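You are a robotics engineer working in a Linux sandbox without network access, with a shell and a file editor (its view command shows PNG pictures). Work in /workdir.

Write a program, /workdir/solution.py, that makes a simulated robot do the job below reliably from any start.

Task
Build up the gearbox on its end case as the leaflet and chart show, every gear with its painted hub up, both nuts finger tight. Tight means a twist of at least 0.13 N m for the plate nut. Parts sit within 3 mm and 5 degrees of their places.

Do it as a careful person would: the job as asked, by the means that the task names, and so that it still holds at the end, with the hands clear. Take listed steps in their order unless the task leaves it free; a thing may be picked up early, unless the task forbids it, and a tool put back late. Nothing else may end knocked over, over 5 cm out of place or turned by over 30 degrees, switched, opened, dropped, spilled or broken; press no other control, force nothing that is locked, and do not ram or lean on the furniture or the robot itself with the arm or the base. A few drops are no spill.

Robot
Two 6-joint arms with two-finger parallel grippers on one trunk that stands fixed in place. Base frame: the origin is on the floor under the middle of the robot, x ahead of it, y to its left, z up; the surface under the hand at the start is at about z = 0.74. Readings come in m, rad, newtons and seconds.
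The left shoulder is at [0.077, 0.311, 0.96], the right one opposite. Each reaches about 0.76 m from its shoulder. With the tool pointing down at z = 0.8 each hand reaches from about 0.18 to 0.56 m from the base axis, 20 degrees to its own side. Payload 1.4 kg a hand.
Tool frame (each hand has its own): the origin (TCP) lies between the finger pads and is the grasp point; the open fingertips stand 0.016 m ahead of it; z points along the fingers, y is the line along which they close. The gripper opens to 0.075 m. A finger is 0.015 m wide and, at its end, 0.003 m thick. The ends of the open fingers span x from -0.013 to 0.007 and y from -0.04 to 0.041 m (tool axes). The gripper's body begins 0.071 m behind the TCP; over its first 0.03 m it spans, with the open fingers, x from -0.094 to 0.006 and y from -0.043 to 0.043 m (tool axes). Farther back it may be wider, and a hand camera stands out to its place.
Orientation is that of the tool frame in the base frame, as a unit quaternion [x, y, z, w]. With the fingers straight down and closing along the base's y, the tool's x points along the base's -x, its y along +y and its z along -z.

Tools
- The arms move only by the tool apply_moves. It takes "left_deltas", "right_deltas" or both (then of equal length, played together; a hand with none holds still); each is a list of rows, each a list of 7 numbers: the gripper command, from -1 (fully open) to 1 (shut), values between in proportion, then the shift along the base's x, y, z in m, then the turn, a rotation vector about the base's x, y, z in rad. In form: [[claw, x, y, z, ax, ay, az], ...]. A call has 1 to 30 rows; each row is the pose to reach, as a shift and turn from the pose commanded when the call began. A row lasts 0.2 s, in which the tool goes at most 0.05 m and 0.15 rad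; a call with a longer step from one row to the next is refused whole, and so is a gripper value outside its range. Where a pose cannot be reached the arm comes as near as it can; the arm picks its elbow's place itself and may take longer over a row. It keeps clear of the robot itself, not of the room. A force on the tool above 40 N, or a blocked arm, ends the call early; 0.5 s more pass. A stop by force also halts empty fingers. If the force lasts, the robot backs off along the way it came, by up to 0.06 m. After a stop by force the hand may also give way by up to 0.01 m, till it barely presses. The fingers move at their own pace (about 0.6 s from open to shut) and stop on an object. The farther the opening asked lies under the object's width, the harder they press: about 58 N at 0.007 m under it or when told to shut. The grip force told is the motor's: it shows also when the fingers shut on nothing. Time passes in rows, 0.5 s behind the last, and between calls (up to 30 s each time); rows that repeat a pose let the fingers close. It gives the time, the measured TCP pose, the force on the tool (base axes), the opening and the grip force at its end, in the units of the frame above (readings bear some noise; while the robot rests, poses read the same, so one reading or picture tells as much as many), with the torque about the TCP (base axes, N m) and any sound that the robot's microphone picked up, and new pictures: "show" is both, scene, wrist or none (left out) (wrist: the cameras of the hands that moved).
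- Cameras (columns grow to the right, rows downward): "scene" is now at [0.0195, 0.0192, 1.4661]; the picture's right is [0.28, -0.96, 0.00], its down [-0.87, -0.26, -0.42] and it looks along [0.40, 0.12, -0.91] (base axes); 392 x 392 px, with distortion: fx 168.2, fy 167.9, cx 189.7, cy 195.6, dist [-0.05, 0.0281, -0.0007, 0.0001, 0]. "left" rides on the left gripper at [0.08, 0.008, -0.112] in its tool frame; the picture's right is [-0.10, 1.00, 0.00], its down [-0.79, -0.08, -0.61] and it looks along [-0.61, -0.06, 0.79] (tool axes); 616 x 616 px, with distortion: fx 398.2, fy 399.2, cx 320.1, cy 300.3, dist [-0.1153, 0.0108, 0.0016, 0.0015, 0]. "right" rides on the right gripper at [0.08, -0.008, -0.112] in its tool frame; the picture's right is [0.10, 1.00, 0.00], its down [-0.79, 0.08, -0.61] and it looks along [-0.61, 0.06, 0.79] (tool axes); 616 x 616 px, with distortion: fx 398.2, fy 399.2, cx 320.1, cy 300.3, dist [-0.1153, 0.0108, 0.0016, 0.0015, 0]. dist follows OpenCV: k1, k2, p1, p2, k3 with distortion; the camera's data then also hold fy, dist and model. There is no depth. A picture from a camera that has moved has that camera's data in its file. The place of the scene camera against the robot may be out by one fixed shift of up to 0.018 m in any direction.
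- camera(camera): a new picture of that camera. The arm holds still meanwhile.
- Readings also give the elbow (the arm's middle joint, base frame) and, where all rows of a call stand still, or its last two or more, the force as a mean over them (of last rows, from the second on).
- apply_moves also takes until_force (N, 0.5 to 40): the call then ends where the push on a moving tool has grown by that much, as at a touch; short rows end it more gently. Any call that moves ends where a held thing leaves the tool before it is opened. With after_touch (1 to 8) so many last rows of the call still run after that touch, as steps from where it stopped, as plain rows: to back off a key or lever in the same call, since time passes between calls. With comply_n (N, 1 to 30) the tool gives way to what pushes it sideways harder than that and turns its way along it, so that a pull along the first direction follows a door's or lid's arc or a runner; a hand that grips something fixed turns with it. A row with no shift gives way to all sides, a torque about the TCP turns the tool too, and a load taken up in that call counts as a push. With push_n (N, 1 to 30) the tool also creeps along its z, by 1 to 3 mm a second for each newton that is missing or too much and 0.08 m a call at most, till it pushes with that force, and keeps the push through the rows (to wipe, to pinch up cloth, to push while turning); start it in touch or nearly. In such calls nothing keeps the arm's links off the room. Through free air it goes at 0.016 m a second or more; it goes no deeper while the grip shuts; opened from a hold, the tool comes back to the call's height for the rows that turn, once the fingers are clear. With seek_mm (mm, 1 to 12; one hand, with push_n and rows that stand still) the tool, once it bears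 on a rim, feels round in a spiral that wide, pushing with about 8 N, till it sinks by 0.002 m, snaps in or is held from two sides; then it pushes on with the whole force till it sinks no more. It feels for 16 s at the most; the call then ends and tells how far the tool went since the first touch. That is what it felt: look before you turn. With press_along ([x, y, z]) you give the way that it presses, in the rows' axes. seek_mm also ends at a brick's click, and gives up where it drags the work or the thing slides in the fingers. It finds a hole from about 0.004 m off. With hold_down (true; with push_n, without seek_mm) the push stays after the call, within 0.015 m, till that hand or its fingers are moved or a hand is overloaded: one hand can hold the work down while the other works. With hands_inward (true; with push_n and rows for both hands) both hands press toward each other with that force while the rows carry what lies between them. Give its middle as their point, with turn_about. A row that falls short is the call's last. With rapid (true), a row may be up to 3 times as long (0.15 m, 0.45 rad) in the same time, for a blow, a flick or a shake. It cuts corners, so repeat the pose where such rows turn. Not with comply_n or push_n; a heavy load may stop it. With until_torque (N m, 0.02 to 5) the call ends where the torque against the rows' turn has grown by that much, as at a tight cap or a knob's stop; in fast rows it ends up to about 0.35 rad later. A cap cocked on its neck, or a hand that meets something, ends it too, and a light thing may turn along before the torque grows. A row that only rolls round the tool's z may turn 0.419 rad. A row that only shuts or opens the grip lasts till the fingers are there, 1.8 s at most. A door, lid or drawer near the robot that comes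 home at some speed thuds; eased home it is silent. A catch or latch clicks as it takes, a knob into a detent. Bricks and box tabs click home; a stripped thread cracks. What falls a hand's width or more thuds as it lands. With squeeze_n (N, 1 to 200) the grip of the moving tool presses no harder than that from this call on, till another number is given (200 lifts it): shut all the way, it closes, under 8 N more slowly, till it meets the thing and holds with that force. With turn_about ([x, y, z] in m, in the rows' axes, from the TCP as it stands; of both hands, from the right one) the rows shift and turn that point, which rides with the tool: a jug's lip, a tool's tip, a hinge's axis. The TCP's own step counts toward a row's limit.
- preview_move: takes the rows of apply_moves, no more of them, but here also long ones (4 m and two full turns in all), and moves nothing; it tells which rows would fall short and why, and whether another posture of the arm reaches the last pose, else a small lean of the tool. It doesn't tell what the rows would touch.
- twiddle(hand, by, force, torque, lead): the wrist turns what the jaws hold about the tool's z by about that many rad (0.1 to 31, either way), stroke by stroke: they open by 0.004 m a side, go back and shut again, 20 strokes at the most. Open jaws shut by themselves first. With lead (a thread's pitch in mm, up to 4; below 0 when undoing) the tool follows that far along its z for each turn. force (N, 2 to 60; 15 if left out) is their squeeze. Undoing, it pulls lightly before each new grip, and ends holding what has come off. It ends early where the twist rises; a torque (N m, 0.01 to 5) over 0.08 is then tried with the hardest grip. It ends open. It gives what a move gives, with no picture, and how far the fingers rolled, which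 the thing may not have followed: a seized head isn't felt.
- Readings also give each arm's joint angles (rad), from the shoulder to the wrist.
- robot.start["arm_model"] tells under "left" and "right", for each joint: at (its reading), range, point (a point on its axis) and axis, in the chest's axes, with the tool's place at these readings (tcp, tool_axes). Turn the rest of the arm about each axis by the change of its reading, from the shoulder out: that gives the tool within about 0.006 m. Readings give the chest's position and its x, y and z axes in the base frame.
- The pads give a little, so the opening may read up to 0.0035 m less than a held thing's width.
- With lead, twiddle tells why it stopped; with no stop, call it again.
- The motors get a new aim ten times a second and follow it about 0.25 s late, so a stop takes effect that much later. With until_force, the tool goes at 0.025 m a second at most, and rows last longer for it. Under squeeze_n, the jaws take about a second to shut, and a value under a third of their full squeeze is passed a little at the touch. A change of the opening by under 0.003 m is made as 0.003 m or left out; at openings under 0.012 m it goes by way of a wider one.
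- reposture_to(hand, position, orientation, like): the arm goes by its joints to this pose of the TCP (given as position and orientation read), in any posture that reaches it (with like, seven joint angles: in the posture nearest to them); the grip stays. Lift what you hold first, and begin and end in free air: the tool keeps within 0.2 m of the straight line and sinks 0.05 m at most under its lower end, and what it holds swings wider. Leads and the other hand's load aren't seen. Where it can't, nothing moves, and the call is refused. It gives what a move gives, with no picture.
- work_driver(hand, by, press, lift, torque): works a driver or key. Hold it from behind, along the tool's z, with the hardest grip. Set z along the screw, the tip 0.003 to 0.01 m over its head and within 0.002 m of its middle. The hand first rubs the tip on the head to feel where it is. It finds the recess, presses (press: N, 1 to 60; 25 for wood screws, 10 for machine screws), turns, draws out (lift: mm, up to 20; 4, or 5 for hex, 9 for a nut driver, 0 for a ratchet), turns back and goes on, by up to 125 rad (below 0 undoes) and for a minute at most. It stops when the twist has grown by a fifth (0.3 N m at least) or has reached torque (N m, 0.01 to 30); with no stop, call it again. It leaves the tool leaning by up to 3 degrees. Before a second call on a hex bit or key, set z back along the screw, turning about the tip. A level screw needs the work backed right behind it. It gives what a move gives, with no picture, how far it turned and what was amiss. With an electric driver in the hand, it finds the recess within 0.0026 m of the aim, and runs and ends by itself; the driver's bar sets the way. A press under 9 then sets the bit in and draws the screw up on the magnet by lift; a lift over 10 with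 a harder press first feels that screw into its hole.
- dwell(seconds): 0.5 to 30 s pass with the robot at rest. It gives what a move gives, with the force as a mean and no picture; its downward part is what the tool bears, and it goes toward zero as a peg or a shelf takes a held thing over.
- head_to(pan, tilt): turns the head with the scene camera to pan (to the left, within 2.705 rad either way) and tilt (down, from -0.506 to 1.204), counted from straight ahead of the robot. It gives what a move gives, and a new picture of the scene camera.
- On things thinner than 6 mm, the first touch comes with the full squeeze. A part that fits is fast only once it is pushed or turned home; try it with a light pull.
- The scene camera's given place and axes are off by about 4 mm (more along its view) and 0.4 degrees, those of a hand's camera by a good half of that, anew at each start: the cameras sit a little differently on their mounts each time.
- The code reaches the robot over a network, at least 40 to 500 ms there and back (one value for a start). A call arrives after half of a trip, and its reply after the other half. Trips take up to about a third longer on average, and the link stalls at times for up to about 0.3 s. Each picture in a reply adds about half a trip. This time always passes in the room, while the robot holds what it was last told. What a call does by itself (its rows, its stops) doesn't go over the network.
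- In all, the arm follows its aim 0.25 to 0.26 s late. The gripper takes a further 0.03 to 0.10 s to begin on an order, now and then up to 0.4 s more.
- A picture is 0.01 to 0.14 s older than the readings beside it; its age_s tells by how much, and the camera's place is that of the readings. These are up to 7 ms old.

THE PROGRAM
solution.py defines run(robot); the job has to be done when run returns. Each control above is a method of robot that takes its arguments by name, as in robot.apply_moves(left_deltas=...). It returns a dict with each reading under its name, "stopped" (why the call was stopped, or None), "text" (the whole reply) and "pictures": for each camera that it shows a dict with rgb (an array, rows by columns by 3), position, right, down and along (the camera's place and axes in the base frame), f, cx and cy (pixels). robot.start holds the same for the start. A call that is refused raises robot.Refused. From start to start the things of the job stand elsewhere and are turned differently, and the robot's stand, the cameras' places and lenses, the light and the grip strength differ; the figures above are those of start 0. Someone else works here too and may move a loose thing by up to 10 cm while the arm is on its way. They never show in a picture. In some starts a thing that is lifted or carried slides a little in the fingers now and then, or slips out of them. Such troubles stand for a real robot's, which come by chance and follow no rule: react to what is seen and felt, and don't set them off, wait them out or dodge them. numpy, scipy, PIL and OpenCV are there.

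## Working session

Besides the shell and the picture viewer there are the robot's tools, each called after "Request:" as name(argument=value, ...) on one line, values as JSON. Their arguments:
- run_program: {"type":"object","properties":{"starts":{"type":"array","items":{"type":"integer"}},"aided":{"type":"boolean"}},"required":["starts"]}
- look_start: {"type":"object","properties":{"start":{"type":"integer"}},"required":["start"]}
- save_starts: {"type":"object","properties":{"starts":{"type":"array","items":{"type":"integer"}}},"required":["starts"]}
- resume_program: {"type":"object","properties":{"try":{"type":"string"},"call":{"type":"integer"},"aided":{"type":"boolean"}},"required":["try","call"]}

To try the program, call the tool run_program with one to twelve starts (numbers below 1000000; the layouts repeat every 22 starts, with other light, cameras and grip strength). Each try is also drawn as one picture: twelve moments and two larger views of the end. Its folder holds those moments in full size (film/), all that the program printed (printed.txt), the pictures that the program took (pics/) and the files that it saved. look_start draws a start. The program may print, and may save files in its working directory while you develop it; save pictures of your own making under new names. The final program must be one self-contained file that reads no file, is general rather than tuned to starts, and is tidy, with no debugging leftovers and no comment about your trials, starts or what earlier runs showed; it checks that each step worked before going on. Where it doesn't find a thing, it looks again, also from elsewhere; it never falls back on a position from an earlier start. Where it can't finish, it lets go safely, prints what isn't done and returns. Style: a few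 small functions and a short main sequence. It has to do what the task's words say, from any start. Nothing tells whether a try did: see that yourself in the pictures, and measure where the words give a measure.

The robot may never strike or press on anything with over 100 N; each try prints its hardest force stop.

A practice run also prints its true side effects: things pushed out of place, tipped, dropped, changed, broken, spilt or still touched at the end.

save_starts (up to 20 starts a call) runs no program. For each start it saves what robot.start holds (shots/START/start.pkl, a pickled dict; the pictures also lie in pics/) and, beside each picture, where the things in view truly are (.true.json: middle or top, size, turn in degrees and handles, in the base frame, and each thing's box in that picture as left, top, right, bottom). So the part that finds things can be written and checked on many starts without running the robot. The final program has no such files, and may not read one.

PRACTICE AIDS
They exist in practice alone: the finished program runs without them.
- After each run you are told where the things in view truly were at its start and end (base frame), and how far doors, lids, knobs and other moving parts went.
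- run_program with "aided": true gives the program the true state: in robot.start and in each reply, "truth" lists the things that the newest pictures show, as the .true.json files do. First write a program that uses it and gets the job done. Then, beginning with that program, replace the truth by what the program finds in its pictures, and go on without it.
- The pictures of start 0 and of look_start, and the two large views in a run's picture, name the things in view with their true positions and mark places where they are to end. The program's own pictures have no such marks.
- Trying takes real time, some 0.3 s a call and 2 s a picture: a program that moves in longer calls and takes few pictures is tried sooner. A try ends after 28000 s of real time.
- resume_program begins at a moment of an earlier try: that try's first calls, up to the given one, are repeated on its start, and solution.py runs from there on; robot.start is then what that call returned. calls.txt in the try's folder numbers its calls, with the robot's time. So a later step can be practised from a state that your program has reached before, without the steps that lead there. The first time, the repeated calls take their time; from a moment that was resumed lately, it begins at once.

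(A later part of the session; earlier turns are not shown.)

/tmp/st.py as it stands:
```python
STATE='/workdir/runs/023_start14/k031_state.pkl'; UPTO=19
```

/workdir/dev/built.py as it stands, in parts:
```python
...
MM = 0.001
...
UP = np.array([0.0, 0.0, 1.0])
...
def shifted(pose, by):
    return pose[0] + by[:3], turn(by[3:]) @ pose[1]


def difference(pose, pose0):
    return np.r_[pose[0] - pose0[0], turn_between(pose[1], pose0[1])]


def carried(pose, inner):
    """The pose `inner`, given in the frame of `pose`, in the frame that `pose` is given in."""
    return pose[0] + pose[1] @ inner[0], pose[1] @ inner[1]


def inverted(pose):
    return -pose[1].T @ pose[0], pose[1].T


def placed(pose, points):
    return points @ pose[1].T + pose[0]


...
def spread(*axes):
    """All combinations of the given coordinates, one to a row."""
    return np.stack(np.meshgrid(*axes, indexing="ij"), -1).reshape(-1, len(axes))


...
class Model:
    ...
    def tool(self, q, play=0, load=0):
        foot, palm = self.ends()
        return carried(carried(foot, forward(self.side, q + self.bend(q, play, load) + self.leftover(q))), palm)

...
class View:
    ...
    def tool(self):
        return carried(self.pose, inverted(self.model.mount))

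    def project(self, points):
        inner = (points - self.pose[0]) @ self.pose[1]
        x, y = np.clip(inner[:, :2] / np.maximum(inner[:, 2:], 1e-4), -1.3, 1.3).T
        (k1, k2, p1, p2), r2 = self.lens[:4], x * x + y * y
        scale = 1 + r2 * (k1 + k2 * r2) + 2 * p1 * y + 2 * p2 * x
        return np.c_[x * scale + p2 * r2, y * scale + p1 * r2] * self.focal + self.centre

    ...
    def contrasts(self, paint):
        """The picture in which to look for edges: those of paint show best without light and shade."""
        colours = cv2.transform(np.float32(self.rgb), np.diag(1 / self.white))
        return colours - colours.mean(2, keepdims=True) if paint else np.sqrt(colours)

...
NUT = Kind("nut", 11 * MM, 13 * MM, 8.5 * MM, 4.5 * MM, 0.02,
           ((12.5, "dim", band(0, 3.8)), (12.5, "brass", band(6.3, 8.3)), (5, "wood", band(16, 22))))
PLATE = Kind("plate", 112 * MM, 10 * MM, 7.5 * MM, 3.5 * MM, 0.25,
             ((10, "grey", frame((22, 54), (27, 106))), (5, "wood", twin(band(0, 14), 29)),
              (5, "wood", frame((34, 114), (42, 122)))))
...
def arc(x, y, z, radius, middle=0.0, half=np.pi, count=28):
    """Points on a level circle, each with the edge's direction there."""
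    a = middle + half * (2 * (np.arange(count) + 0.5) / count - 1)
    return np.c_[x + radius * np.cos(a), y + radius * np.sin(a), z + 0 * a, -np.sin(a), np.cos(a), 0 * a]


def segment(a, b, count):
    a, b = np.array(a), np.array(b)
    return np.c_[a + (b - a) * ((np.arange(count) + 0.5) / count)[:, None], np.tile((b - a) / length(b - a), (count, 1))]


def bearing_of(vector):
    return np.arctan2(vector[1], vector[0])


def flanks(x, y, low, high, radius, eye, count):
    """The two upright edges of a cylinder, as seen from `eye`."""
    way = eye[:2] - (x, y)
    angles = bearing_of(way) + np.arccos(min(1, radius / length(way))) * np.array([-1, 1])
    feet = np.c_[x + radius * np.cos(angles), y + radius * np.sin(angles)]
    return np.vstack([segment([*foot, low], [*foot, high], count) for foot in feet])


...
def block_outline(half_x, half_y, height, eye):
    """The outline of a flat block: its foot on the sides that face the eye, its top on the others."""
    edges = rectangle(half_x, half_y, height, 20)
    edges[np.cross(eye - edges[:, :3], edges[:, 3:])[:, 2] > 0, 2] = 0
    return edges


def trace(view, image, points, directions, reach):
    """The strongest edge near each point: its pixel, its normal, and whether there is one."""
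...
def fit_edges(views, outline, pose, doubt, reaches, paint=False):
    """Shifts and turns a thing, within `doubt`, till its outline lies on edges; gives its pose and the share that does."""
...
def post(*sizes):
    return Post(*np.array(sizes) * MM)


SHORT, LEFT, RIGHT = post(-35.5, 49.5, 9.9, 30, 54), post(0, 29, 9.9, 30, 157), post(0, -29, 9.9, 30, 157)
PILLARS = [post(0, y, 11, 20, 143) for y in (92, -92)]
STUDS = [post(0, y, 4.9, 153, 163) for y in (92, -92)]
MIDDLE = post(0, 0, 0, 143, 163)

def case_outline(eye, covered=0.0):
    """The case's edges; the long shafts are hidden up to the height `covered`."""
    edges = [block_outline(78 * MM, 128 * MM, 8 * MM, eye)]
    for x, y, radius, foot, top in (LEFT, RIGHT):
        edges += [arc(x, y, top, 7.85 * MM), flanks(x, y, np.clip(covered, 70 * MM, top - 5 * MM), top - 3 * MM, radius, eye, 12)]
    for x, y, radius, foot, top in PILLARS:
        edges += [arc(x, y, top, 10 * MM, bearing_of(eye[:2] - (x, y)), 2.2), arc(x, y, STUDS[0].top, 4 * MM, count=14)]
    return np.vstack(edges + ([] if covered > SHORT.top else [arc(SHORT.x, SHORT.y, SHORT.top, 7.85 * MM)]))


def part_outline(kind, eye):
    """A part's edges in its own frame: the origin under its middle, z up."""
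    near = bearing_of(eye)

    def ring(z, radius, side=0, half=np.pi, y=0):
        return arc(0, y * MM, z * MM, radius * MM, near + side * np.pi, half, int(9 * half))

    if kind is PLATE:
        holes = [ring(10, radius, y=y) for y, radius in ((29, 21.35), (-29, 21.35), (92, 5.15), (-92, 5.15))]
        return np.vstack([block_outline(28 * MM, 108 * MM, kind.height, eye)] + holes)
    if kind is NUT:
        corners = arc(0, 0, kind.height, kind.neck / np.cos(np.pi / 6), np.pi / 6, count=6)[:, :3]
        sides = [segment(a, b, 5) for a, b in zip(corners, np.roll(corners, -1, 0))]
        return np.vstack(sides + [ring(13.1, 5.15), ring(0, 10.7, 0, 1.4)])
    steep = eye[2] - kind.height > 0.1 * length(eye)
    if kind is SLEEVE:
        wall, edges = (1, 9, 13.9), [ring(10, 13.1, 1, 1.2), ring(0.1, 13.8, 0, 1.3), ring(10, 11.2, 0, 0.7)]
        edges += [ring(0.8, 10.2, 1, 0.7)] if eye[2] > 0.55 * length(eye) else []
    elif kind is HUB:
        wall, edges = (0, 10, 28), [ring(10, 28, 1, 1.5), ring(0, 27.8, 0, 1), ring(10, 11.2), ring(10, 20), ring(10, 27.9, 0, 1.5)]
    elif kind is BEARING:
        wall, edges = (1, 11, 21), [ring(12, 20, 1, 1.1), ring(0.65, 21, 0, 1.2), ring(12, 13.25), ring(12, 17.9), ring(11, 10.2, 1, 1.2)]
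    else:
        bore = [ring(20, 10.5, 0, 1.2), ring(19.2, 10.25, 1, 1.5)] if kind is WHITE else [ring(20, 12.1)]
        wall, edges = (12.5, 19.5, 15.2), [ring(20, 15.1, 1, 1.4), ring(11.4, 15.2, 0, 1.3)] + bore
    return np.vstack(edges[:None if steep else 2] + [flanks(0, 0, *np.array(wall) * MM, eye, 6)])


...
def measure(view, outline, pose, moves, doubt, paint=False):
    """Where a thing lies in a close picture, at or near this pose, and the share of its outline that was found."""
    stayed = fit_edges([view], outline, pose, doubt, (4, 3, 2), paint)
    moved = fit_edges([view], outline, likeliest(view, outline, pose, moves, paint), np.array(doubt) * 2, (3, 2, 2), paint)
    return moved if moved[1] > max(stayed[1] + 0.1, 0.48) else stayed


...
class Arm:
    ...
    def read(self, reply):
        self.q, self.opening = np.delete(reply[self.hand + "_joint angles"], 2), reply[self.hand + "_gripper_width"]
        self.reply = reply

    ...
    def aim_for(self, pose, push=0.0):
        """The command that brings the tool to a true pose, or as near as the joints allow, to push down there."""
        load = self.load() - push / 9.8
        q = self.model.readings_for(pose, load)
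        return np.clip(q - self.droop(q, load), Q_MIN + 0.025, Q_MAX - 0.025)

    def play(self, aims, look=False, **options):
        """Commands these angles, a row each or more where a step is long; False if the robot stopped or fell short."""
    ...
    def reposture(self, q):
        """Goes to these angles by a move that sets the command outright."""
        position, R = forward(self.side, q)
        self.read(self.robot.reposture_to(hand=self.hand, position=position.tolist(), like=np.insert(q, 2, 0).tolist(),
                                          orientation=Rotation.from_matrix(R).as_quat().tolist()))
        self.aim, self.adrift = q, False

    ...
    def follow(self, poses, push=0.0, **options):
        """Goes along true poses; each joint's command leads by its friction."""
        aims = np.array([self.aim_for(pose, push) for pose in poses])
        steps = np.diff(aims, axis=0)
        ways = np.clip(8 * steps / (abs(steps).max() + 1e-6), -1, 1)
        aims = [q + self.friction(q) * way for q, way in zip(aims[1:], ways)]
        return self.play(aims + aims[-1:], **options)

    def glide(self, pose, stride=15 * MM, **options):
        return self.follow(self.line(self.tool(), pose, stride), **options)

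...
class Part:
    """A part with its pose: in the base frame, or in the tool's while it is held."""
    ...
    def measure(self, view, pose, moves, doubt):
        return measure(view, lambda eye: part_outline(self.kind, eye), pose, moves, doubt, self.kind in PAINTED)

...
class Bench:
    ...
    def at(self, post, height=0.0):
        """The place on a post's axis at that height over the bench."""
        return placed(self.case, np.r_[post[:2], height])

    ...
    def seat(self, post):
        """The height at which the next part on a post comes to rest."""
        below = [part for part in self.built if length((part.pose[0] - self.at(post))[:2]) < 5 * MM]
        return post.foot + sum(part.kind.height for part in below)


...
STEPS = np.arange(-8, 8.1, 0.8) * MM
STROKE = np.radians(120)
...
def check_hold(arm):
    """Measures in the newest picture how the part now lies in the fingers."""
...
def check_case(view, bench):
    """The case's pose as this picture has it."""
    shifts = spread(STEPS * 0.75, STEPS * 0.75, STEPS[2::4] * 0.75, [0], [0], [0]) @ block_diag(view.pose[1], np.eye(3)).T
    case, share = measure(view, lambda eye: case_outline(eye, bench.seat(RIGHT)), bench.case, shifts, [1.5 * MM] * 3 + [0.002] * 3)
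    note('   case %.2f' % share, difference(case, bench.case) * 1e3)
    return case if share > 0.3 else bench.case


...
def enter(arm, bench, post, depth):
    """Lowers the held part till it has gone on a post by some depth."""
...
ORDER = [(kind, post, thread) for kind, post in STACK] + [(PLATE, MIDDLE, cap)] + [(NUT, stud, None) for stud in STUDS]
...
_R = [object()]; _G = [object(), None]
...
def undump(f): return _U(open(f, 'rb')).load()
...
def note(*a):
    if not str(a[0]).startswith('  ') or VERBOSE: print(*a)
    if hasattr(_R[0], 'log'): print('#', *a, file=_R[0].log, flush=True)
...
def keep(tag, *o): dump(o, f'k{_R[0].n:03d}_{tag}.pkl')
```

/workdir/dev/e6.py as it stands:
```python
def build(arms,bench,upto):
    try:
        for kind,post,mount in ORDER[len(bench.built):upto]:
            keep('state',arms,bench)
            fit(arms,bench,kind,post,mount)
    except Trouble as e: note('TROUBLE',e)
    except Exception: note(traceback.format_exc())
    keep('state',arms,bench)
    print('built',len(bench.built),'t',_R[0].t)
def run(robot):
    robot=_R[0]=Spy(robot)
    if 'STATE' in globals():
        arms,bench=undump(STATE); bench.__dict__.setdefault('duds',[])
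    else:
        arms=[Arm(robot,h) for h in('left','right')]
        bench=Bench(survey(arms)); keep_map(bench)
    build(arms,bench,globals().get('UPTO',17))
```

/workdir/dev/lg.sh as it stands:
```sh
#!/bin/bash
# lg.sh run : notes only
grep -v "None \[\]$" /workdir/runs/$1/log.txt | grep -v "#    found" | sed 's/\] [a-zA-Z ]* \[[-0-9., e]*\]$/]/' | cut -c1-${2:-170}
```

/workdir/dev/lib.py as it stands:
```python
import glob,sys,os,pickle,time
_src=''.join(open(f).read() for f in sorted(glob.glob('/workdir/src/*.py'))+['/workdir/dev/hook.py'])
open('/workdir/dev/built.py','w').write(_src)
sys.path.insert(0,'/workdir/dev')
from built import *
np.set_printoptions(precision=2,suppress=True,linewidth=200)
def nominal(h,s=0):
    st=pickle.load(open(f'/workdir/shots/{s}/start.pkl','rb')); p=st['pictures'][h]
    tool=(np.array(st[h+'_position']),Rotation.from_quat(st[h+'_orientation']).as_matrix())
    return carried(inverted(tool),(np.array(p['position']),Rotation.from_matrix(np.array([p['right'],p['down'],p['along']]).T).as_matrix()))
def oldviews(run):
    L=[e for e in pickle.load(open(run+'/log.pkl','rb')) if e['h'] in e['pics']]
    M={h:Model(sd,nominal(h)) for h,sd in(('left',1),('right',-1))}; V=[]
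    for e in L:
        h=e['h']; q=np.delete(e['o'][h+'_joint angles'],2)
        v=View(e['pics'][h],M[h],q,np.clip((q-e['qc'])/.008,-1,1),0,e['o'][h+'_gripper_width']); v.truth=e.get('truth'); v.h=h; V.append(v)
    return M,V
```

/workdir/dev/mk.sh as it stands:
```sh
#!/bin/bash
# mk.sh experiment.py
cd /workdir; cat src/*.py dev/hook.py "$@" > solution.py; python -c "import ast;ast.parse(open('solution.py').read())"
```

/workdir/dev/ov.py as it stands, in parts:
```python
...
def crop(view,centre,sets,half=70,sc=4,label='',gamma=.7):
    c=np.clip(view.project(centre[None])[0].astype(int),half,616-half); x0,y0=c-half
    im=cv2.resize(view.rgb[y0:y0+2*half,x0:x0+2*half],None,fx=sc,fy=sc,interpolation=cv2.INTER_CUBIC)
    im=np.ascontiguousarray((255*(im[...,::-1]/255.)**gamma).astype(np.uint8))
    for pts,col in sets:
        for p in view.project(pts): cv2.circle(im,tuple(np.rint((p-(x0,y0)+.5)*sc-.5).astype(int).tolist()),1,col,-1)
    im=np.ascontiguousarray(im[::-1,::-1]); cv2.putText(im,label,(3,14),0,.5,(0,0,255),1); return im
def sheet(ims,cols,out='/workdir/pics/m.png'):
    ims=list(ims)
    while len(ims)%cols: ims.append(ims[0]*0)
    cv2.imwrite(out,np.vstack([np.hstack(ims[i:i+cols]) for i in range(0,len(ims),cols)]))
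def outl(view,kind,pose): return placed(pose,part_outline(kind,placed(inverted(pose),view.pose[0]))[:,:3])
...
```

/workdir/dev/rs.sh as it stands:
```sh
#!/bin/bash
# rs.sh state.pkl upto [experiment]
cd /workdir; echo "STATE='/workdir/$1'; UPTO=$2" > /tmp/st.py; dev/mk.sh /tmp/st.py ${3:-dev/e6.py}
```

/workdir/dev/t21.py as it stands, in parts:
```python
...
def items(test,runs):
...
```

View /workdir/pics/m.png

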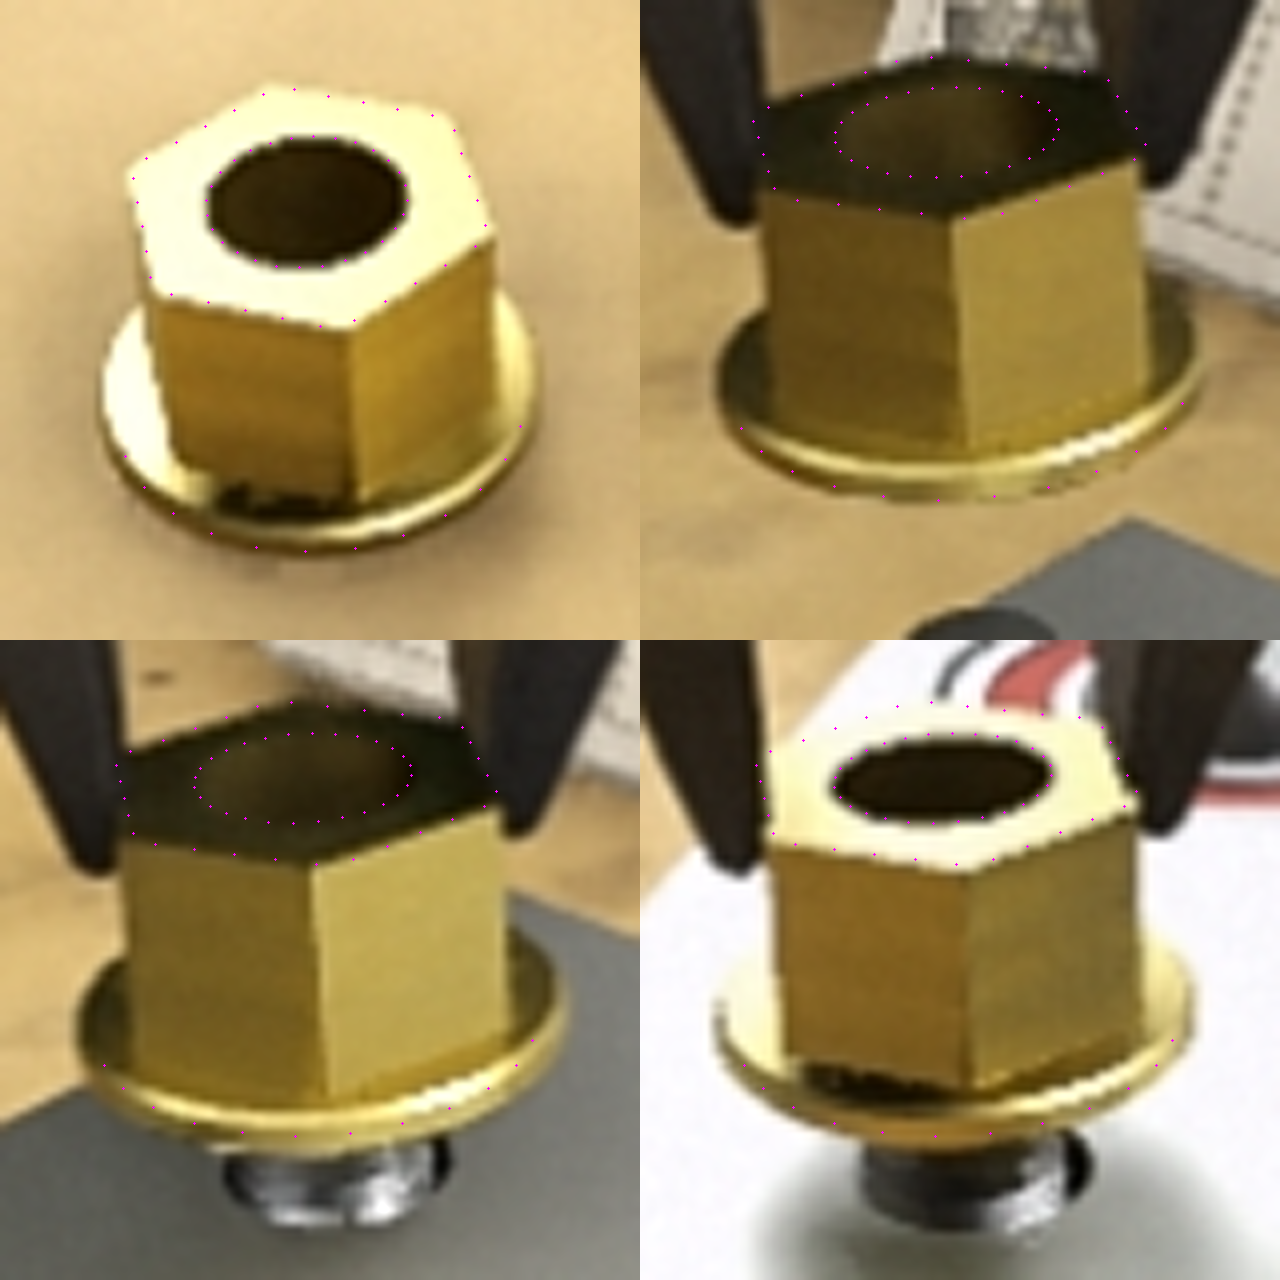

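```bash
cd /workdir; cat > dev/t28.py <<'E'
import sys; sys.path.insert(0,'/workdir/dev')
from lib import *
from ov import crop,sheet
from scipy.optimize import least_squares
def outline(d,eye):
    a,h,b,rf,zf,rs,zs=d; near=bearing_of(eye)
    def ring(z, radius, side=0, half=np.pi,n=None): return arc(0,0,z*MM,radius*MM,near+side*np.pi,half,n or int(9*half))
    corners = arc(0, 0, h*MM, a*MM/np.cos(np.pi/6), np.pi/6, count=6)[:, :3]
    sides=[segment(p,q,5) for p,q in zip(corners,np.roll(corners,-1,0))]
    ups=[segment(c*[1,1,.3],c*[1,1,.85],5) for c in corners if np.cos(bearing_of(c)-near)>-0.45]
    return np.vstack(sides+ups+[ring(h,b),ring(zf,rf,0,1.0),ring(zs,rs,.5,.45,8),ring(zs,rs,-.5,.45,8)])
S=[]
v,part=undump('runs/024_start14/k001_see.pkl')
pose,sh=part.measure(v,part.pose,spread(STEPS,STEPS,[0],[0],[0],np.radians(np.arange(-30,30,6))),[2*MM,2*MM,0.01*MM,0,0,.05]); S.append([v,pose,[2e-3,2e-3,1e-4,1e-5,1e-5,.1]])
for k in (7,10,11,15,19,23,27):
    v,held,case,_=undump(f'runs/024_start14/k{k:03d}_over.pkl'); S.append([v,carried(v.tool(),held.pose),[5e-3]*3+[.01,.01,.1]])
d=np.array([8.5,13,5,11.3,.3,11.6,1.0])
for it in range(4):
    F=[]
    for s in S:
        s[1],sh=fit_edges([s[0]],lambda e:outline(d,e),s[1],s[2],(3,2)); v,P=s[:2]
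        eye=placed(inverted(P),v.pose[0]); E=outline(d,eye)
        F.append((eye,*trace(v,v.contrasts(False),placed(P,E[:,:3]),E[:,3:]@P[1].T,2)))
    def res(x):
        r=[(x[:7]-d)*.3]
        for k,((v,P,D),(eye,px,n,g)) in enumerate(zip(S,F)):
            by=x[7+6*k:13+6*k]*1e-3; m=((v.project(placed(shifted(P,by),outline(x[:7],eye)[:,:3]))-px)*n).sum(1)[g]
            r+=[m*(2 if k==0 else 1),by/np.array(D)]
        return np.concatenate(r)
    x=least_squares(res,np.r_[d,np.zeros(6*len(S))],loss='soft_l1',f_scale=.4).x; d=x[:7]; print(d,np.abs(res(x)).mean())
    for k,s in enumerate(S): s[1]=shifted(s[1],x[7+6*k:13+6*k]*1e-3)
for v,P,_ in S[1:]: print(carried(inverted(v.tool()),P)[0]*1e3)
print(undump('runs/024_start14/k007_over.pkl')[1].pose[0]*1e3,undump('runs/024_start14/k010_over.pkl')[1].pose[0]*1e3)
sheet([crop(v,P[0]+UP*.005,[(placed(P,outline(d,placed(inverted(P),v.pose[0]))[:,:3]),(255,0,255))],half=40,sc=6,gamma=1) for v,P,_ in S[:6]],3)
E
python dev/t28.py
```

```text
[ 8.53 13.15  5.   10.79 -0.06 11.58  1.38] 0.4042932267035084
[ 8.52 13.23  5.   10.5  -0.25 11.59  1.46] 0.3920958964246247
[ 8.52 13.26  5.   10.42 -0.31 11.59  1.48] 0.3939572453254264
[ 8.52 13.3   5.   10.37 -0.32 11.59  1.51] 0.3935130934650733
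[11.26  0.03 22.5 ]
[11.16 -0.06 22.51]
[11.8   0.02 21.49]
[ 9.17  0.07 24.32]
[10.09  0.02 24.3 ]
[ 9.33 -0.02 23.64]
[10.04 -0.01 23.61]
[11.74  0.   21.38] [ 9.47 -0.1  24.8 ]
```

View /workdir/pics/m.png

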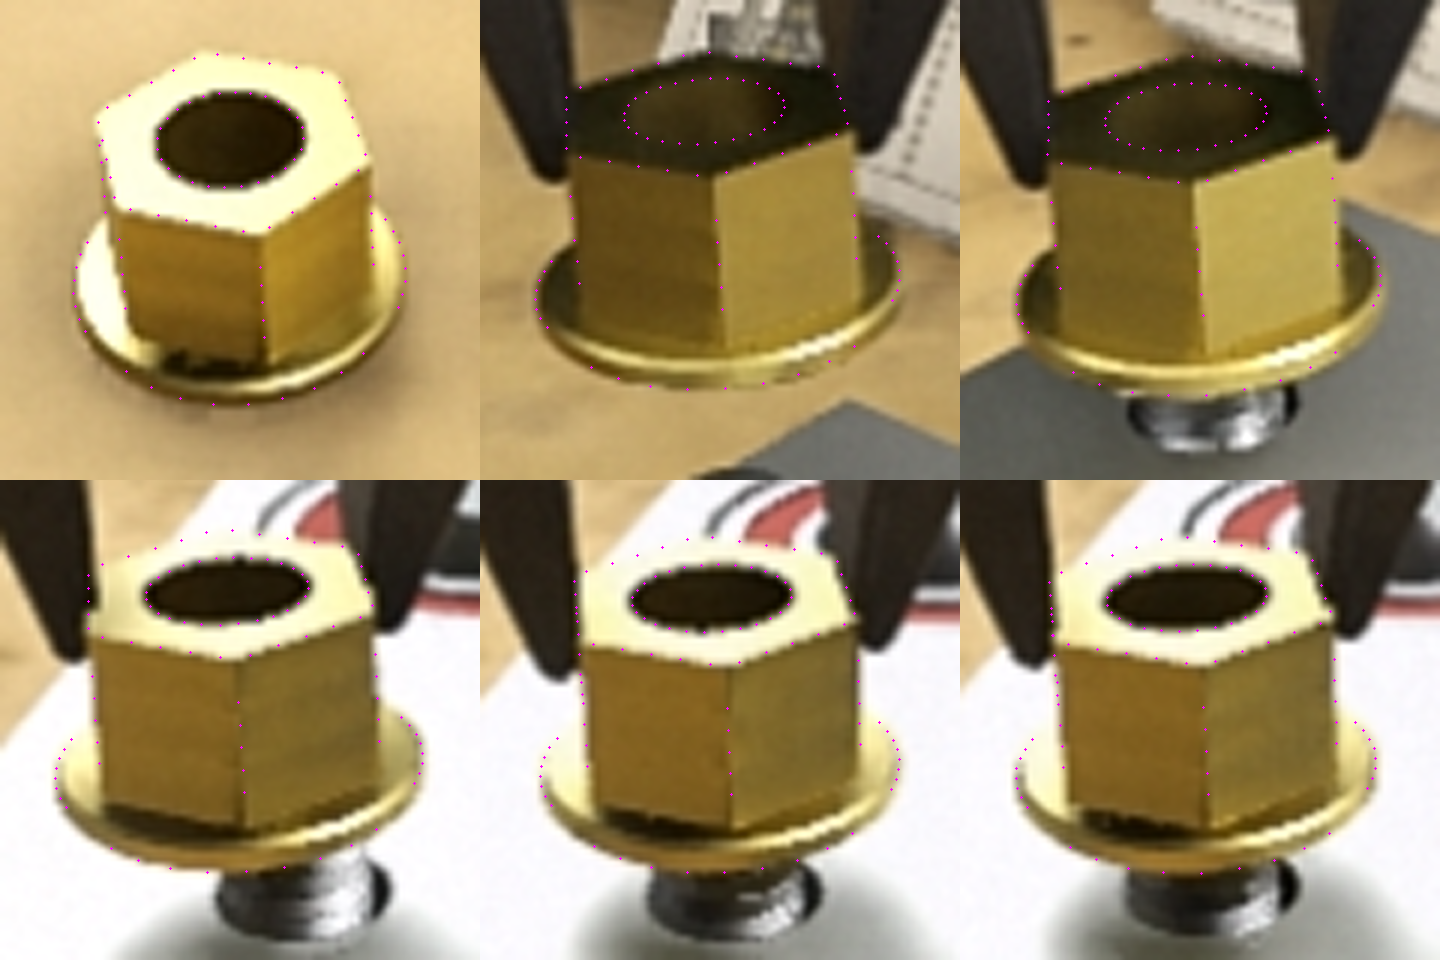

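```bash
cd /workdir; python - <<'E'
p='src/d_find.py'; s=open(p).read()
a=s.index("def case_outline"); b=s.index("def part_outline")
s=s[:a]+'''def case_outline(eye, covered=0.0, capped=False):
    """The case's edges; the long shafts are hidden up to the height `covered`, the pillars' tops if it is capped."""
    edges, cap = [block_outline(78 * MM, 128 * MM, 8 * MM, eye)], np.eye(6)[2] * MIDDLE.foot
    for x, y, radius, foot, top in (LEFT, RIGHT):
        edges += [arc(x, y, top, 7.85 * MM), flanks(x, y, np.clip(covered, 70 * MM, top - 4 * MM), top - 3 * MM, radius, eye, 12)]
    edges += [arc(x, y, top, 4 * MM, count=14) for x, y, _, _, top in STUDS]
    if capped:
        edges += [part_outline(PLATE, eye - cap[:3]) + cap]
    else:
        edges += [arc(x, y, top, 10 * MM, bearing_of(eye[:2] - (x, y)), 2.2) for x, y, _, _, top in PILLARS]
    return np.vstack(edges + ([] if covered > SHORT.top else [arc(SHORT.x, SHORT.y, SHORT.top, 7.85 * MM)]))


'''+s[b:]
s=s.replace('''        return np.vstack(sides + [ring(13.1, 5.15), ring(0, 10.7, 0, 1.4)])''','''        sides += [segment(c * [1, 1, 0.3], c * [1, 1, 0.85], 5) for c in corners if np.cos(bearing_of(c) - near) > -0.45]
        return np.vstack(sides + [ring(13, 5), ring(0, 11, 0, 1)] + [ring(1.3, 11.55, side, 0.9) for side in (0.45, -0.45)])''')
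open(p,'w').write(s)
p='src/i_build.py'; s=open(p).read()
s=s.replace('''    case, share = measure(view, lambda eye: case_outline(eye, bench.seat(RIGHT)), bench.case, shifts, [1.5 * MM] * 3 + [0.002] * 3)
''','''    covered, capped = bench.seat(RIGHT), bench.seat(MIDDLE) > MIDDLE.foot
    case, share = measure(view, lambda eye: case_outline(eye, covered, capped), bench.case, shifts, [1.5 * MM] * 3 + [0.002] * 3)
''')
open(p,'w').write(s)
E
cat > dev/t29.py <<'E'
import sys; sys.path.insert(0,'/workdir/dev')
from lib import *
import built; built.VERBOSE=True
from ov import crop,sheet,outl
from types import SimpleNamespace as N
arms,bench=undump('runs/023_start14/k031_state.pkl'); ims=[]
for k in (7,10,11,15,19):
    v,held,case,_=undump(f'runs/024_start14/k{k:03d}_over.pkl')
    arm=N(view=v,held=held,opening=0.016); check_hold(arm); c=check_case(v,bench)
    P=carried(v.tool(),held.pose); print(k,held.pose[0]*1e3,'nut in case',placed(inverted(c),P[0])*1e3)
    ims.append(crop(v,P[0],[(outl(v,NUT,P),(255,0,255)),(placed(c,case_outline(placed(inverted(c),v.pose[0]),.152,True)[:,:3]),(0,255,0))],half=200,sc=1.5))
sheet(ims[:4],2)
E
python dev/t29.py
```

```text
   held 0.67 [-0.2   0.25  0.07 18.07 -3.07 14.61]
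   case 0.56 [-0.44 -0.79 -0.27 -1.17  0.71  0.4 ]
7 [11.54  0.25 21.45] nut in case [  0.2   92.89 177.7 ]
   held 0.66 [-0.17  0.01  0.08 12.47 -4.79 -0.48]
   case 0.63 [-2.2   0.49 -1.53  1.58  1.26  0.61]
10 [ 9.29 -0.1  24.88] nut in case [ -0.32  91.74 161.44]
   held 0.82 [ 2.75  0.31 -4.31 37.99 17.42 44.18]
   case 0.71 [-1.5  -1.59  0.32 -0.4  -2.92 -5.72]
11 [12.22  0.21 20.5 ] nut in case [  2.94  96.08 162.94]
   held 0.79 [ -0.36   0.24  -0.77   9.77 -12.83  23.06]
   case 0.59 [ 0.34 -0.52 -0.23  1.32 -2.2  -1.78]
15 [ 9.11  0.14 24.04] nut in case [  0.49  92.41 161.47]
   held 0.79 [ 0.39  0.21 -0.53  9.54 -7.99 20.14]
   case 0.57 [ 0.16 -1.31 -0.42  0.89 -0.54 -0.71]
19 [ 9.86  0.11 24.27] nut in case [  0.52  92.03 160.77]
```

View /workdir/pics/m.png

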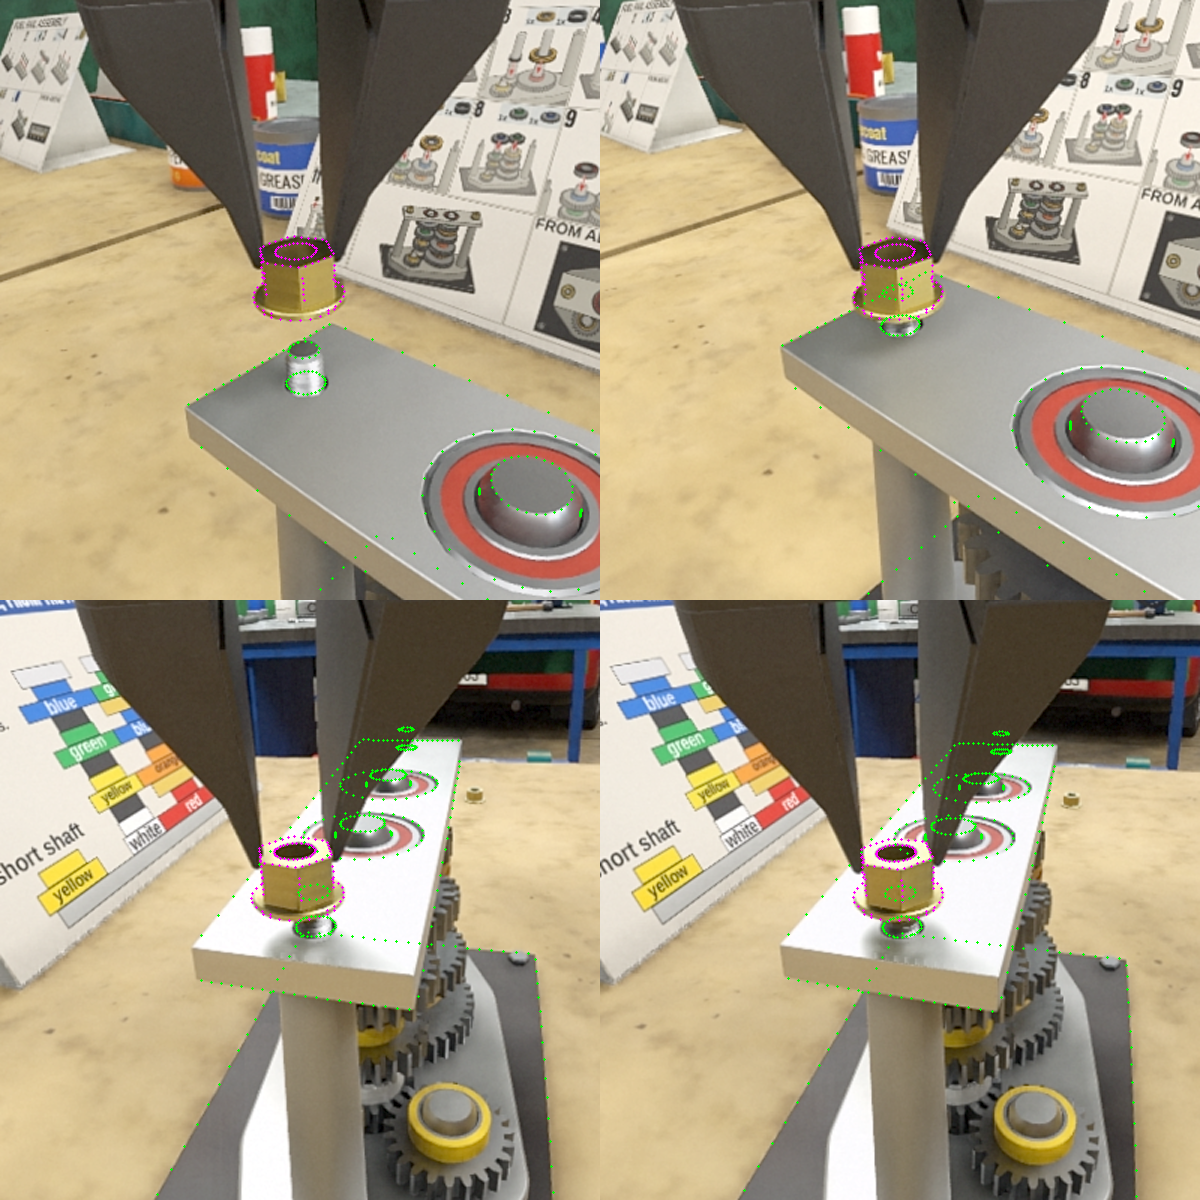

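```bash
cd /workdir; cat > dev/e14.py <<'E'
PITCH=1.5*MM
def nut_truth():
    T=_R[0].truth or []
    if isinstance(T,dict): T=T.get('things',T)
    return [(x['centre'],x['yaw'],x['tilt'],{k:v for k,v in x.items() if k not in('name','box','size','centre','yaw','tilt','foot_top_z')}) for x in T if 'nut' in x.get('name','') and x['centre'][2]>0.8]
def stir(arm,pose,push,wide):
    s=np.linspace(0,1,29); r=wide*np.sqrt(s); a=2*np.pi*r/(1.6*MM)
    arm.follow([shifted(pose,np.r_[x,y,0,0,0,0]) for x,y in zip(r*np.cos(a),r*np.sin(a))]+[pose],push=push)
def screw(arm,bench,post):
    h=arm.hand
    def say(tag,pose): note(tag,difference(arm.tool(),pose)*1e3,'w %.1f'%(arm.opening*1e3),arm.reply[h+'_force'],arm.reply[h+'_ft_torque'],nut_truth())
    grip, case, pose_at = enter(arm, bench, post, -3*MM)
    height=post.top-1*MM
    arm.play([arm.aim],look=True); say('start',pose_at(height))
    stir(arm,pose_at(height),2.5,3*MM); arm.play([arm.aim],look=True); say('stirred',pose_at(height))
    A=np.linspace(0,STROKE,17)
    for k in range(STROKES):
        ok=arm.follow([pose_at(height-PITCH*a/2/np.pi,-a) for a in A],push=1.5,look=k<2 or k>14,until_torque=0.15)
        height-=PITCH/3
        say(('' if k<2 or k>14 or not ok else '  ')+'turn %d %s'%(k,ok),pose_at(height,-STROKE))
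        if not ok: break
        if k<2:
            arm.glide(pose_at(height+7*MM,-STROKE),3*MM,look=True); say('pulled',pose_at(height,-STROKE))
            arm.glide(pose_at(height,-STROKE),3*MM,push=1.5,look=True); say('down',pose_at(height,-STROKE))
        arm.grip(2*NUT.neck+16*MM)
        arm.follow([pose_at(height,-a) for a in A[::-1]])
        arm.grip(0,squeeze_n=15)
        say('   shut',pose_at(height))
    arm.play([arm.aim],look=True); keep('over',arm.view,arm.held,case,0.15); keep('nut',arm,case,grip,height)
    say('end',pose_at(height))
    bench.built.append(Part(NUT,(bench.at(post,post.foot),bench.case[1])))
ORDER[18:]=[(NUT,s,screw) for s in STUDS]
STROKES=22
E
cat dev/e6.py >> dev/e14.py; dev/rs.sh runs/023_start14/k031_state.pkl 19 dev/e14.py
```

```text
(no output)
```

Request:
resume_program(try="023_start14", call=341, aided=true)

```text
start 14: the program ran to its end; ended at 1070 s after 75 calls; force stops 0; side effects: none; picture: runs/025_start14/film.png
truly, at the start (base frame, m): eighteen tooth gear middle [0.714, 0.285, 0.75], turned 37.0 degrees; forty tooth gear middle [0.642, 0.503, 0.75], turned -93.0 degrees; twenty-three tooth gear middle [0.513, 0.491, 0.75], turned -81.0 degrees; spacer sleeve middle [0.357, 0.096, 0.745], turned 117.0 degrees; synchro hub middle [0.641, -0.197, 0.745], turned -115.0 degrees; twenty-three tooth gear middle [0.382, 0.28, 0.75], turned 19.0 degrees; thirty-five tooth gear middle [0.392, 0.398, 0.75], turned -64.0 degrees; spacer sleeve middle [0.434, -0.136, 0.745], turned 130.0 degrees; spacer sleeve middle [0.617, -0.018, 0.745], turned -125.0 degrees; twenty-seven tooth gear middle [0.441, 0.498, 0.75], turned 88.0 degrees; thirty-one tooth gear middle [0.493, 0.397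, 0.75], turned 95.0 degrees; spacer sleeve middle [0.345, -0.107, 0.745], turned 76.0 degrees; synchro hub middle [0.353, 0.002, 0.745], turned 42.0 degrees; thirty-one tooth gear middle [0.664, 0.141, 0.75], turned 150.0 degrees; twenty-seven tooth gear middle [0.55, 0.308, 0.75], turned 138.0 degrees; sealed bearing middle [0.528, -0.44, 0.746], turned 159.0 degrees
truly, at the end (base frame, m): eighteen tooth gear middle [0.5, 0.139, 0.78], turned 10.0 degrees; forty tooth gear middle [0.5, 0.081, 0.78], turned -105.0 degrees; twenty-three tooth gear middle [0.465, 0.16, 0.78], turned -123.0 degrees; synchro hub middle [0.5, 0.081, 0.855], turned -86.0 degrees; twenty-three tooth gear middle [0.5, 0.139, 0.81], turned 17.0 degrees; thirty-five tooth gear middle [0.5, 0.081, 0.81], turned -85.0 degrees; twenty-seven tooth gear middle [0.5, 0.139, 0.84], turned 32.0 degrees; thirty-one tooth gear middle [0.5, 0.081, 0.84], turned 78.0 degrees; synchro hub middle [0.5, 0.081, 0.795], turned 15.0 degrees; thirty-one tooth gear middle [0.5, 0.139, 0.87], turned 171.0 degrees; twenty-seven tooth gear middle [0.5, 0.081, 0.87], turned 112.0 degrees; sealed bearing middle [0.5, 0.081, 0.886], turned -127.0 degrees; sealed bearing middle [0.5, 0.139, 0.886], turned 174.0 degrees; bearing plate middle [0.5, 0.109, 0.888], turned 90.0 degrees; plate nut middle [0.559, 0.473, 0.75], turned -76.0 degrees; plate nut middle [0.47, -0.329, 0.747], turned 176.0 degrees
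start [-1.  -0.4 -0.1  1.  11.2  2.7] w 15.9 [-3.7, 1.6, 2.4] [0.03, 0.03, -0.04] [([0.498, 0.2, 0.909], 81.0, 1, {})]
stirred [-1.6  1.3  0.1  2.4  5.4 -0.3] w 15.9 [3.6, -1.6, 3.7] [0.0, 0.02, 0.0] [([0.498, 0.2, 0.909], 80.0, 1, {})]
turn 0 True [  3.7  -1.5   0.8   3.3 -12.2   9.9] w 15.9 [-3.9, -0.8, -0.3] [0.02, -0.01, 0.02] [([0.503, 0.203, 0.909], -39.0, 1, {})]
pulled [-0.6 -2.2  5.6 -4.5  4.8 -1.8] w 15.9 [-0.6, -0.1, -1.9] [0.01, 0.01, 0.02] [([0.498, 0.203, 0.913], -41.0, 1, {})]
down [-3.2 -2.1  1.1 -3.2 12.1 -3.6] w 15.9 [1.9, -0.2, 6.0] [0.0, -0.03, -0.03] [([0.496, 0.203, 0.909], -41.0, 1, {})]
  ! 20 None ['heard: thud']
turn 1 True [ 2.3  1.3 -3.5  9.9  2.5  9.4] w 0.9 [-3.0, -0.2, 0.0] [0.05, -0.01, 0.05] []
pulled [ 0.3 -0.   7.3  0.4 -0.7 -0.8] w 0.0 [-0.4, -0.4, -1.6] [0.02, -0.03, 0.04] []
down [-2.9 -0.6 -4.  -0.5 14.8 -5.5] w 0.0 [0.1, 0.2, 1.8] [0.01, 0.02, 0.0] []
  ! 74 stopped in row 3 (left hand): the torque grew by the amount asked; the commanded pose is now the measured one ['stopped in row 3 (left hand): the torque grew by the amount asked; the commanded pose is now the measured one']
turn 14 False [  -1.7   -6.2    1.1  -18.7  -15.6 1948.4] w 9.4 [-1.6, 3.2, -1.0] [0.01, 0.0, -0.14] []
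end [  -0.7    2.3    1.1   -0.1  -22.2 -132.9] w 9.2 [-2.7, 2.9, -2.0] [-0.01, 0.02, -0.15] []
built 19 t 1069.9
```

```bash
cd /workdir; cat > dev/e14.py <<'E'
PITCH=1.5*MM
def nut_truth():
    T=_R[0].truth or []
    if isinstance(T,dict): T=T.get('things',T)
    return [(x['centre'],x['yaw'],x['tilt']) for x in T if 'nut' in x.get('name','') and x['centre'][2]>0.8]
def screw(arm,bench,post):
    h=arm.hand
    def say(tag,pose): note(tag,difference(arm.tool(),pose)*1e3,'w %.1f'%(arm.opening*1e3),arm.reply[h+'_force'],arm.reply[h+'_ft_torque'],nut_truth())
    A=np.linspace(0,STROKE,17)
    for trial in range(3):
        grip, case, pose_at = enter(arm, bench, post, -3*MM)
        height=post.top-1*MM
        arm.play([arm.aim],look=True); say('start',pose_at(height))
        arm.play([arm.aim]*2,look=True,push_n=4,seek_mm=5,press_along=[0,0,-1]); say('sought',pose_at(height))
        arm.reposture(arm.aim_for(arm.tool(),1.5)); arm.play([arm.aim],look=True); say('synced',pose_at(height))
        arm.follow([pose_at(height-PITCH*a/2/np.pi,-a) for a in A],push=1.5,look=True); say('turned',pose_at(height,-STROKE))
        z=arm.tool()[0][2]
        arm.glide(pose_at(height+8*MM,-STROKE),3*MM,look=True); say('pulled',pose_at(height,-STROKE))
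        if arm.tool()[0][2]-z<2.5*MM: break
        arm.glide(pose_at(height+15*MM,-STROKE),3*MM)
    keep('nut',arm,case,grip,height)
    bench.built.append(Part(NUT,(bench.at(post,post.foot),bench.case[1])))
ORDER[18:]=[(NUT,s,screw) for s in STUDS]
E
cat dev/e6.py >> dev/e14.py; dev/rs.sh runs/023_start14/k031_state.pkl 19 dev/e14.py
```

```text
(no output)
```

Request:
resume_program(try="023_start14", call=341, aided=true)

```text
start 14: the program ran to its end; ended at 894 s after 23 calls; force stops 0; side effects: none; picture: runs/026_start14/film.png
truly, at the start (base frame, m): eighteen tooth gear middle [0.714, 0.285, 0.75], turned 37.0 degrees; forty tooth gear middle [0.642, 0.503, 0.75], turned -93.0 degrees; twenty-three tooth gear middle [0.513, 0.491, 0.75], turned -81.0 degrees; spacer sleeve middle [0.357, 0.096, 0.745], turned 117.0 degrees; synchro hub middle [0.641, -0.197, 0.745], turned -115.0 degrees; twenty-three tooth gear middle [0.382, 0.28, 0.75], turned 19.0 degrees; thirty-five tooth gear middle [0.392, 0.398, 0.75], turned -64.0 degrees; spacer sleeve middle [0.434, -0.136, 0.745], turned 130.0 degrees; spacer sleeve middle [0.617, -0.018, 0.745], turned -125.0 degrees; twenty-seven tooth gear middle [0.441, 0.498, 0.75], turned 88.0 degrees; thirty-one tooth gear middle [0.493, 0.397, 0.75], turned 95.0 degrees; spacer sleeve middle [0.345, -0.107, 0.745], turned 76.0 degrees; synchro hub middle [0.353, 0.002, 0.745], turned 42.0 degrees; thirty-one tooth gear middle [0.664, 0.141, 0.75], turned 150.0 degrees; twenty-seven tooth gear middle [0.55, 0.308, 0.75], turned 138.0 degrees; sealed bearing middle [0.528, -0.44, 0.746], turned 159.0 degrees
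truly, at the end (base frame, m): eighteen tooth gear middle [0.5, 0.139, 0.78], turned 10.0 degrees; forty tooth gear middle [0.5, 0.081, 0.78], turned -105.0 degrees; twenty-three tooth gear middle [0.465, 0.16, 0.78], turned -123.0 degrees; synchro hub middle [0.5, 0.081, 0.855], turned -86.0 degrees; twenty-three tooth gear middle [0.5, 0.139, 0.81], turned 17.0 degrees; thirty-five tooth gear middle [0.5, 0.081, 0.81], turned -85.0 degrees; twenty-seven tooth gear middle [0.5, 0.139, 0.84], turned 32.0 degrees; thirty-one tooth gear middle [0.5, 0.081, 0.84], turned 78.0 degrees; synchro hub middle [0.5, 0.081, 0.795], turned 15.0 degrees; thirty-one tooth gear middle [0.5, 0.139, 0.87], turned 171.0 degrees; twenty-seven tooth gear middle [0.5, 0.081, 0.87], turned 112.0 degrees; sealed bearing middle [0.5, 0.081, 0.886], turned -127.0 degrees; sealed bearing middle [0.5, 0.139, 0.886], turned 174.0 degrees; bearing plate middle [0.5, 0.109, 0.888], turned 90.0 degrees; plate nut middle [0.324, -0.263, 0.747], turned -27.0 degrees; plate nut middle [0.47, -0.329, 0.747], turned 176.0 degrees
the nut was not gripped well
  ! 16 None ['left hand out of reach, approached as far as the arm can: row 1 (row 1: the arm would meet the other arm; short by 0.027 m and 0.0 rad)']
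the left arm was stopped on its way
  ! 18 None ['left hand out of reach, approached as far as the arm can: row 1 (row 1: the arm would meet the other arm; short by 0.009 m and 0.07 rad)']
  ! 20 None ['left hand out of reach, approached as far as the arm can: row 9 (row 9: the arm would meet the other arm; short by 0.03 m and 0.0 rad)']
the left arm was stopped on its way
  ! 22 None ['left hand out of reach, approached as far as the arm can: row 1 (row 1: the arm would meet the other arm; short by 0.012 m and 0.07 rad)']
Traceback (most recent call last):
  File "solution.py", line 1542, in build
    fit(arms,bench,kind,post,mount)
    ~~~^^^^^^^^^^^^^^^^^^^^^^^^^^^^
  File "solution.py", line 1454, in fit
    pick(bench, part, take)
    ~~~~^^^^^^^^^^^^^^^^^^^
  File "solution.py", line 1295, in pick
    grip = inspect(arm, bench, part, grip)
  File "solution.py", line 1279, in inspect
    travel(arm, bench, raised(holding(grip.inner, part.pose[0], grip.yaw), 40 * MM))
    ~~~~~~^^^^^^^^^^^^^^^^^^^^^^^^^^^^^^^^^^^^^^^^^^^^^^^^^^^^^^^^^^^^^^^^^^^^^^^^^^
  File "solution.py", line 1201, in travel
    arm.reposture(arm.aim)
    ~~~~~~~~~~~~~^^^^^^^^^
  File "solution.py", line 849, in reposture
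    self.read(self.robot.reposture_to(hand=self.hand, position=position.tolist(), like=np.insert(q, 2, 0).tolist(),
              ~~~~~~~~~~~~~~~~~~~~~~~^^^^^^^^^^^^^^^^^^^^^^^^^^^^^^^^^^^^^^^^^^^^^^^^^^^^^^^^^^^^^^^^^^^^^^^^^^^^^^
  File "solution.py", line 1502, in call
    o = getattr(s.r, name)(**k); s.n += 1; s.t = o.get('t', s.t)
Refused: it found no way there; nothing moved

built 18 t 893.5
```

```bash
cd /workdir; dev/lg.sh 026_start14 230 | head -60
```

```text
#   > nut left cost 0.6 [ 35.  -63.5]
#    loc 77 [-1.3  0.  -0.7  2.   0.3 -2.4]
#    see 0.84 [ 0.8  0.   0.  -0.   0.  43.6]
#    poise [ 1.1 -1.  10.3] [ 2.7  3.6 -2.1  3.3 -0.3  4.7]
#    down [  1.2  -3.8   5.5 -12.   -2.8   2.1] width 15.9 [-2.5, 3.3, 0.8]
# the nut was not gripped well
#    loc 247 [ 0.4 -1.2 -0.6 -0.4  1.1 -0.7]
#    loc 346 [ 0.7 -0.5  0.3 -0.9 -2.5  3.1]
#   > nut left cost 0.6 [ 35.  -63.5]
16 885.4 apply_moves {'left_deltas': 3, 'show': 'wrist'} None ['left hand out of reach, approached as far as the arm can: row 1 (row 1: the arm would meet the other arm; short by 0.027 m and 0.0 rad)']
# the left arm was stopped on its way
#   > nut left cost 0.6 [ 35.  -63.5]
18 887.8 apply_moves {'left_deltas': 4, 'show': 'none'} None ['left hand out of reach, approached as far as the arm can: row 1 (row 1: the arm would meet the other arm; short by 0.009 m and 0.07 rad)']
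20 891.1 apply_moves {'left_deltas': 11, 'show': 'wrist'} None ['left hand out of reach, approached as far as the arm can: row 9 (row 9: the arm would meet the other arm; short by 0.03 m and 0.0 rad)']
# the left arm was stopped on its way
#   > nut left cost 0.6 [ 35.  -63.5]
22 893.5 apply_moves {'left_deltas': 5, 'show': 'none'} None ['left hand out of reach, approached as far as the arm can: row 1 (row 1: the arm would meet the other arm; short by 0.012 m and 0.07 rad)']
# Traceback (most recent call last):
  File "solution.py", line 1542, in build
    fit(arms,bench,kind,post,mount)
    ~~~^^^^^^^^^^^^^^^^^^^^^^^^^^^^
  File "solution.py", line 1454, in fit
    pick(bench, part, take)
    ~~~~^^^^^^^^^^^^^^^^^^^
  File "solution.py", line 1295, in pick
    grip = inspect(arm, bench, part, grip)
  File "solution.py", line 1279, in inspect
    travel(arm, bench, raised(holding(grip.inner, part.pose[0], grip.yaw), 40 * MM))
    ~~~~~~^^^^^^^^^^^^^^^^^^^^^^^^^^^^^^^^^^^^^^^^^^^^^^^^^^^^^^^^^^^^^^^^^^^^^^^^^^
  File "solution.py", line 1201, in travel
    arm.reposture(arm.aim)
    ~~~~~~~~~~~~~^^^^^^^^^
  File "solution.py", line 849, in reposture
    self.read(self.robot.reposture_to(hand=self.hand, position=position.tolist(), like=np.insert(q, 2, 0).tolist(),
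              ~~~~~~~~~~~~~~~~~~~~~~~^^^^^^^^^^^^^^^^^^^^^^^^^^^^^^^^^^^^^^^^^^^^^^^^^^^^^^^^^^^^^^^^^^^^^^^^^^^^^^
                                      orientation=Rotation.from_matrix(R).as_quat().tolist()))
                                      ^^^^^^^^^^^^^^^^^^^^^^^^^^^^^^^^^^^^^^^^^^^^^^^^^^^^^^^
  File "solution.py", line 1502, in call
    o = getattr(s.r, name)(**k); s.n += 1; s.t = o.get('t', s.t)
           ~~~~~~~~~~~~^^
Refused: it found no way there; nothing moved
```

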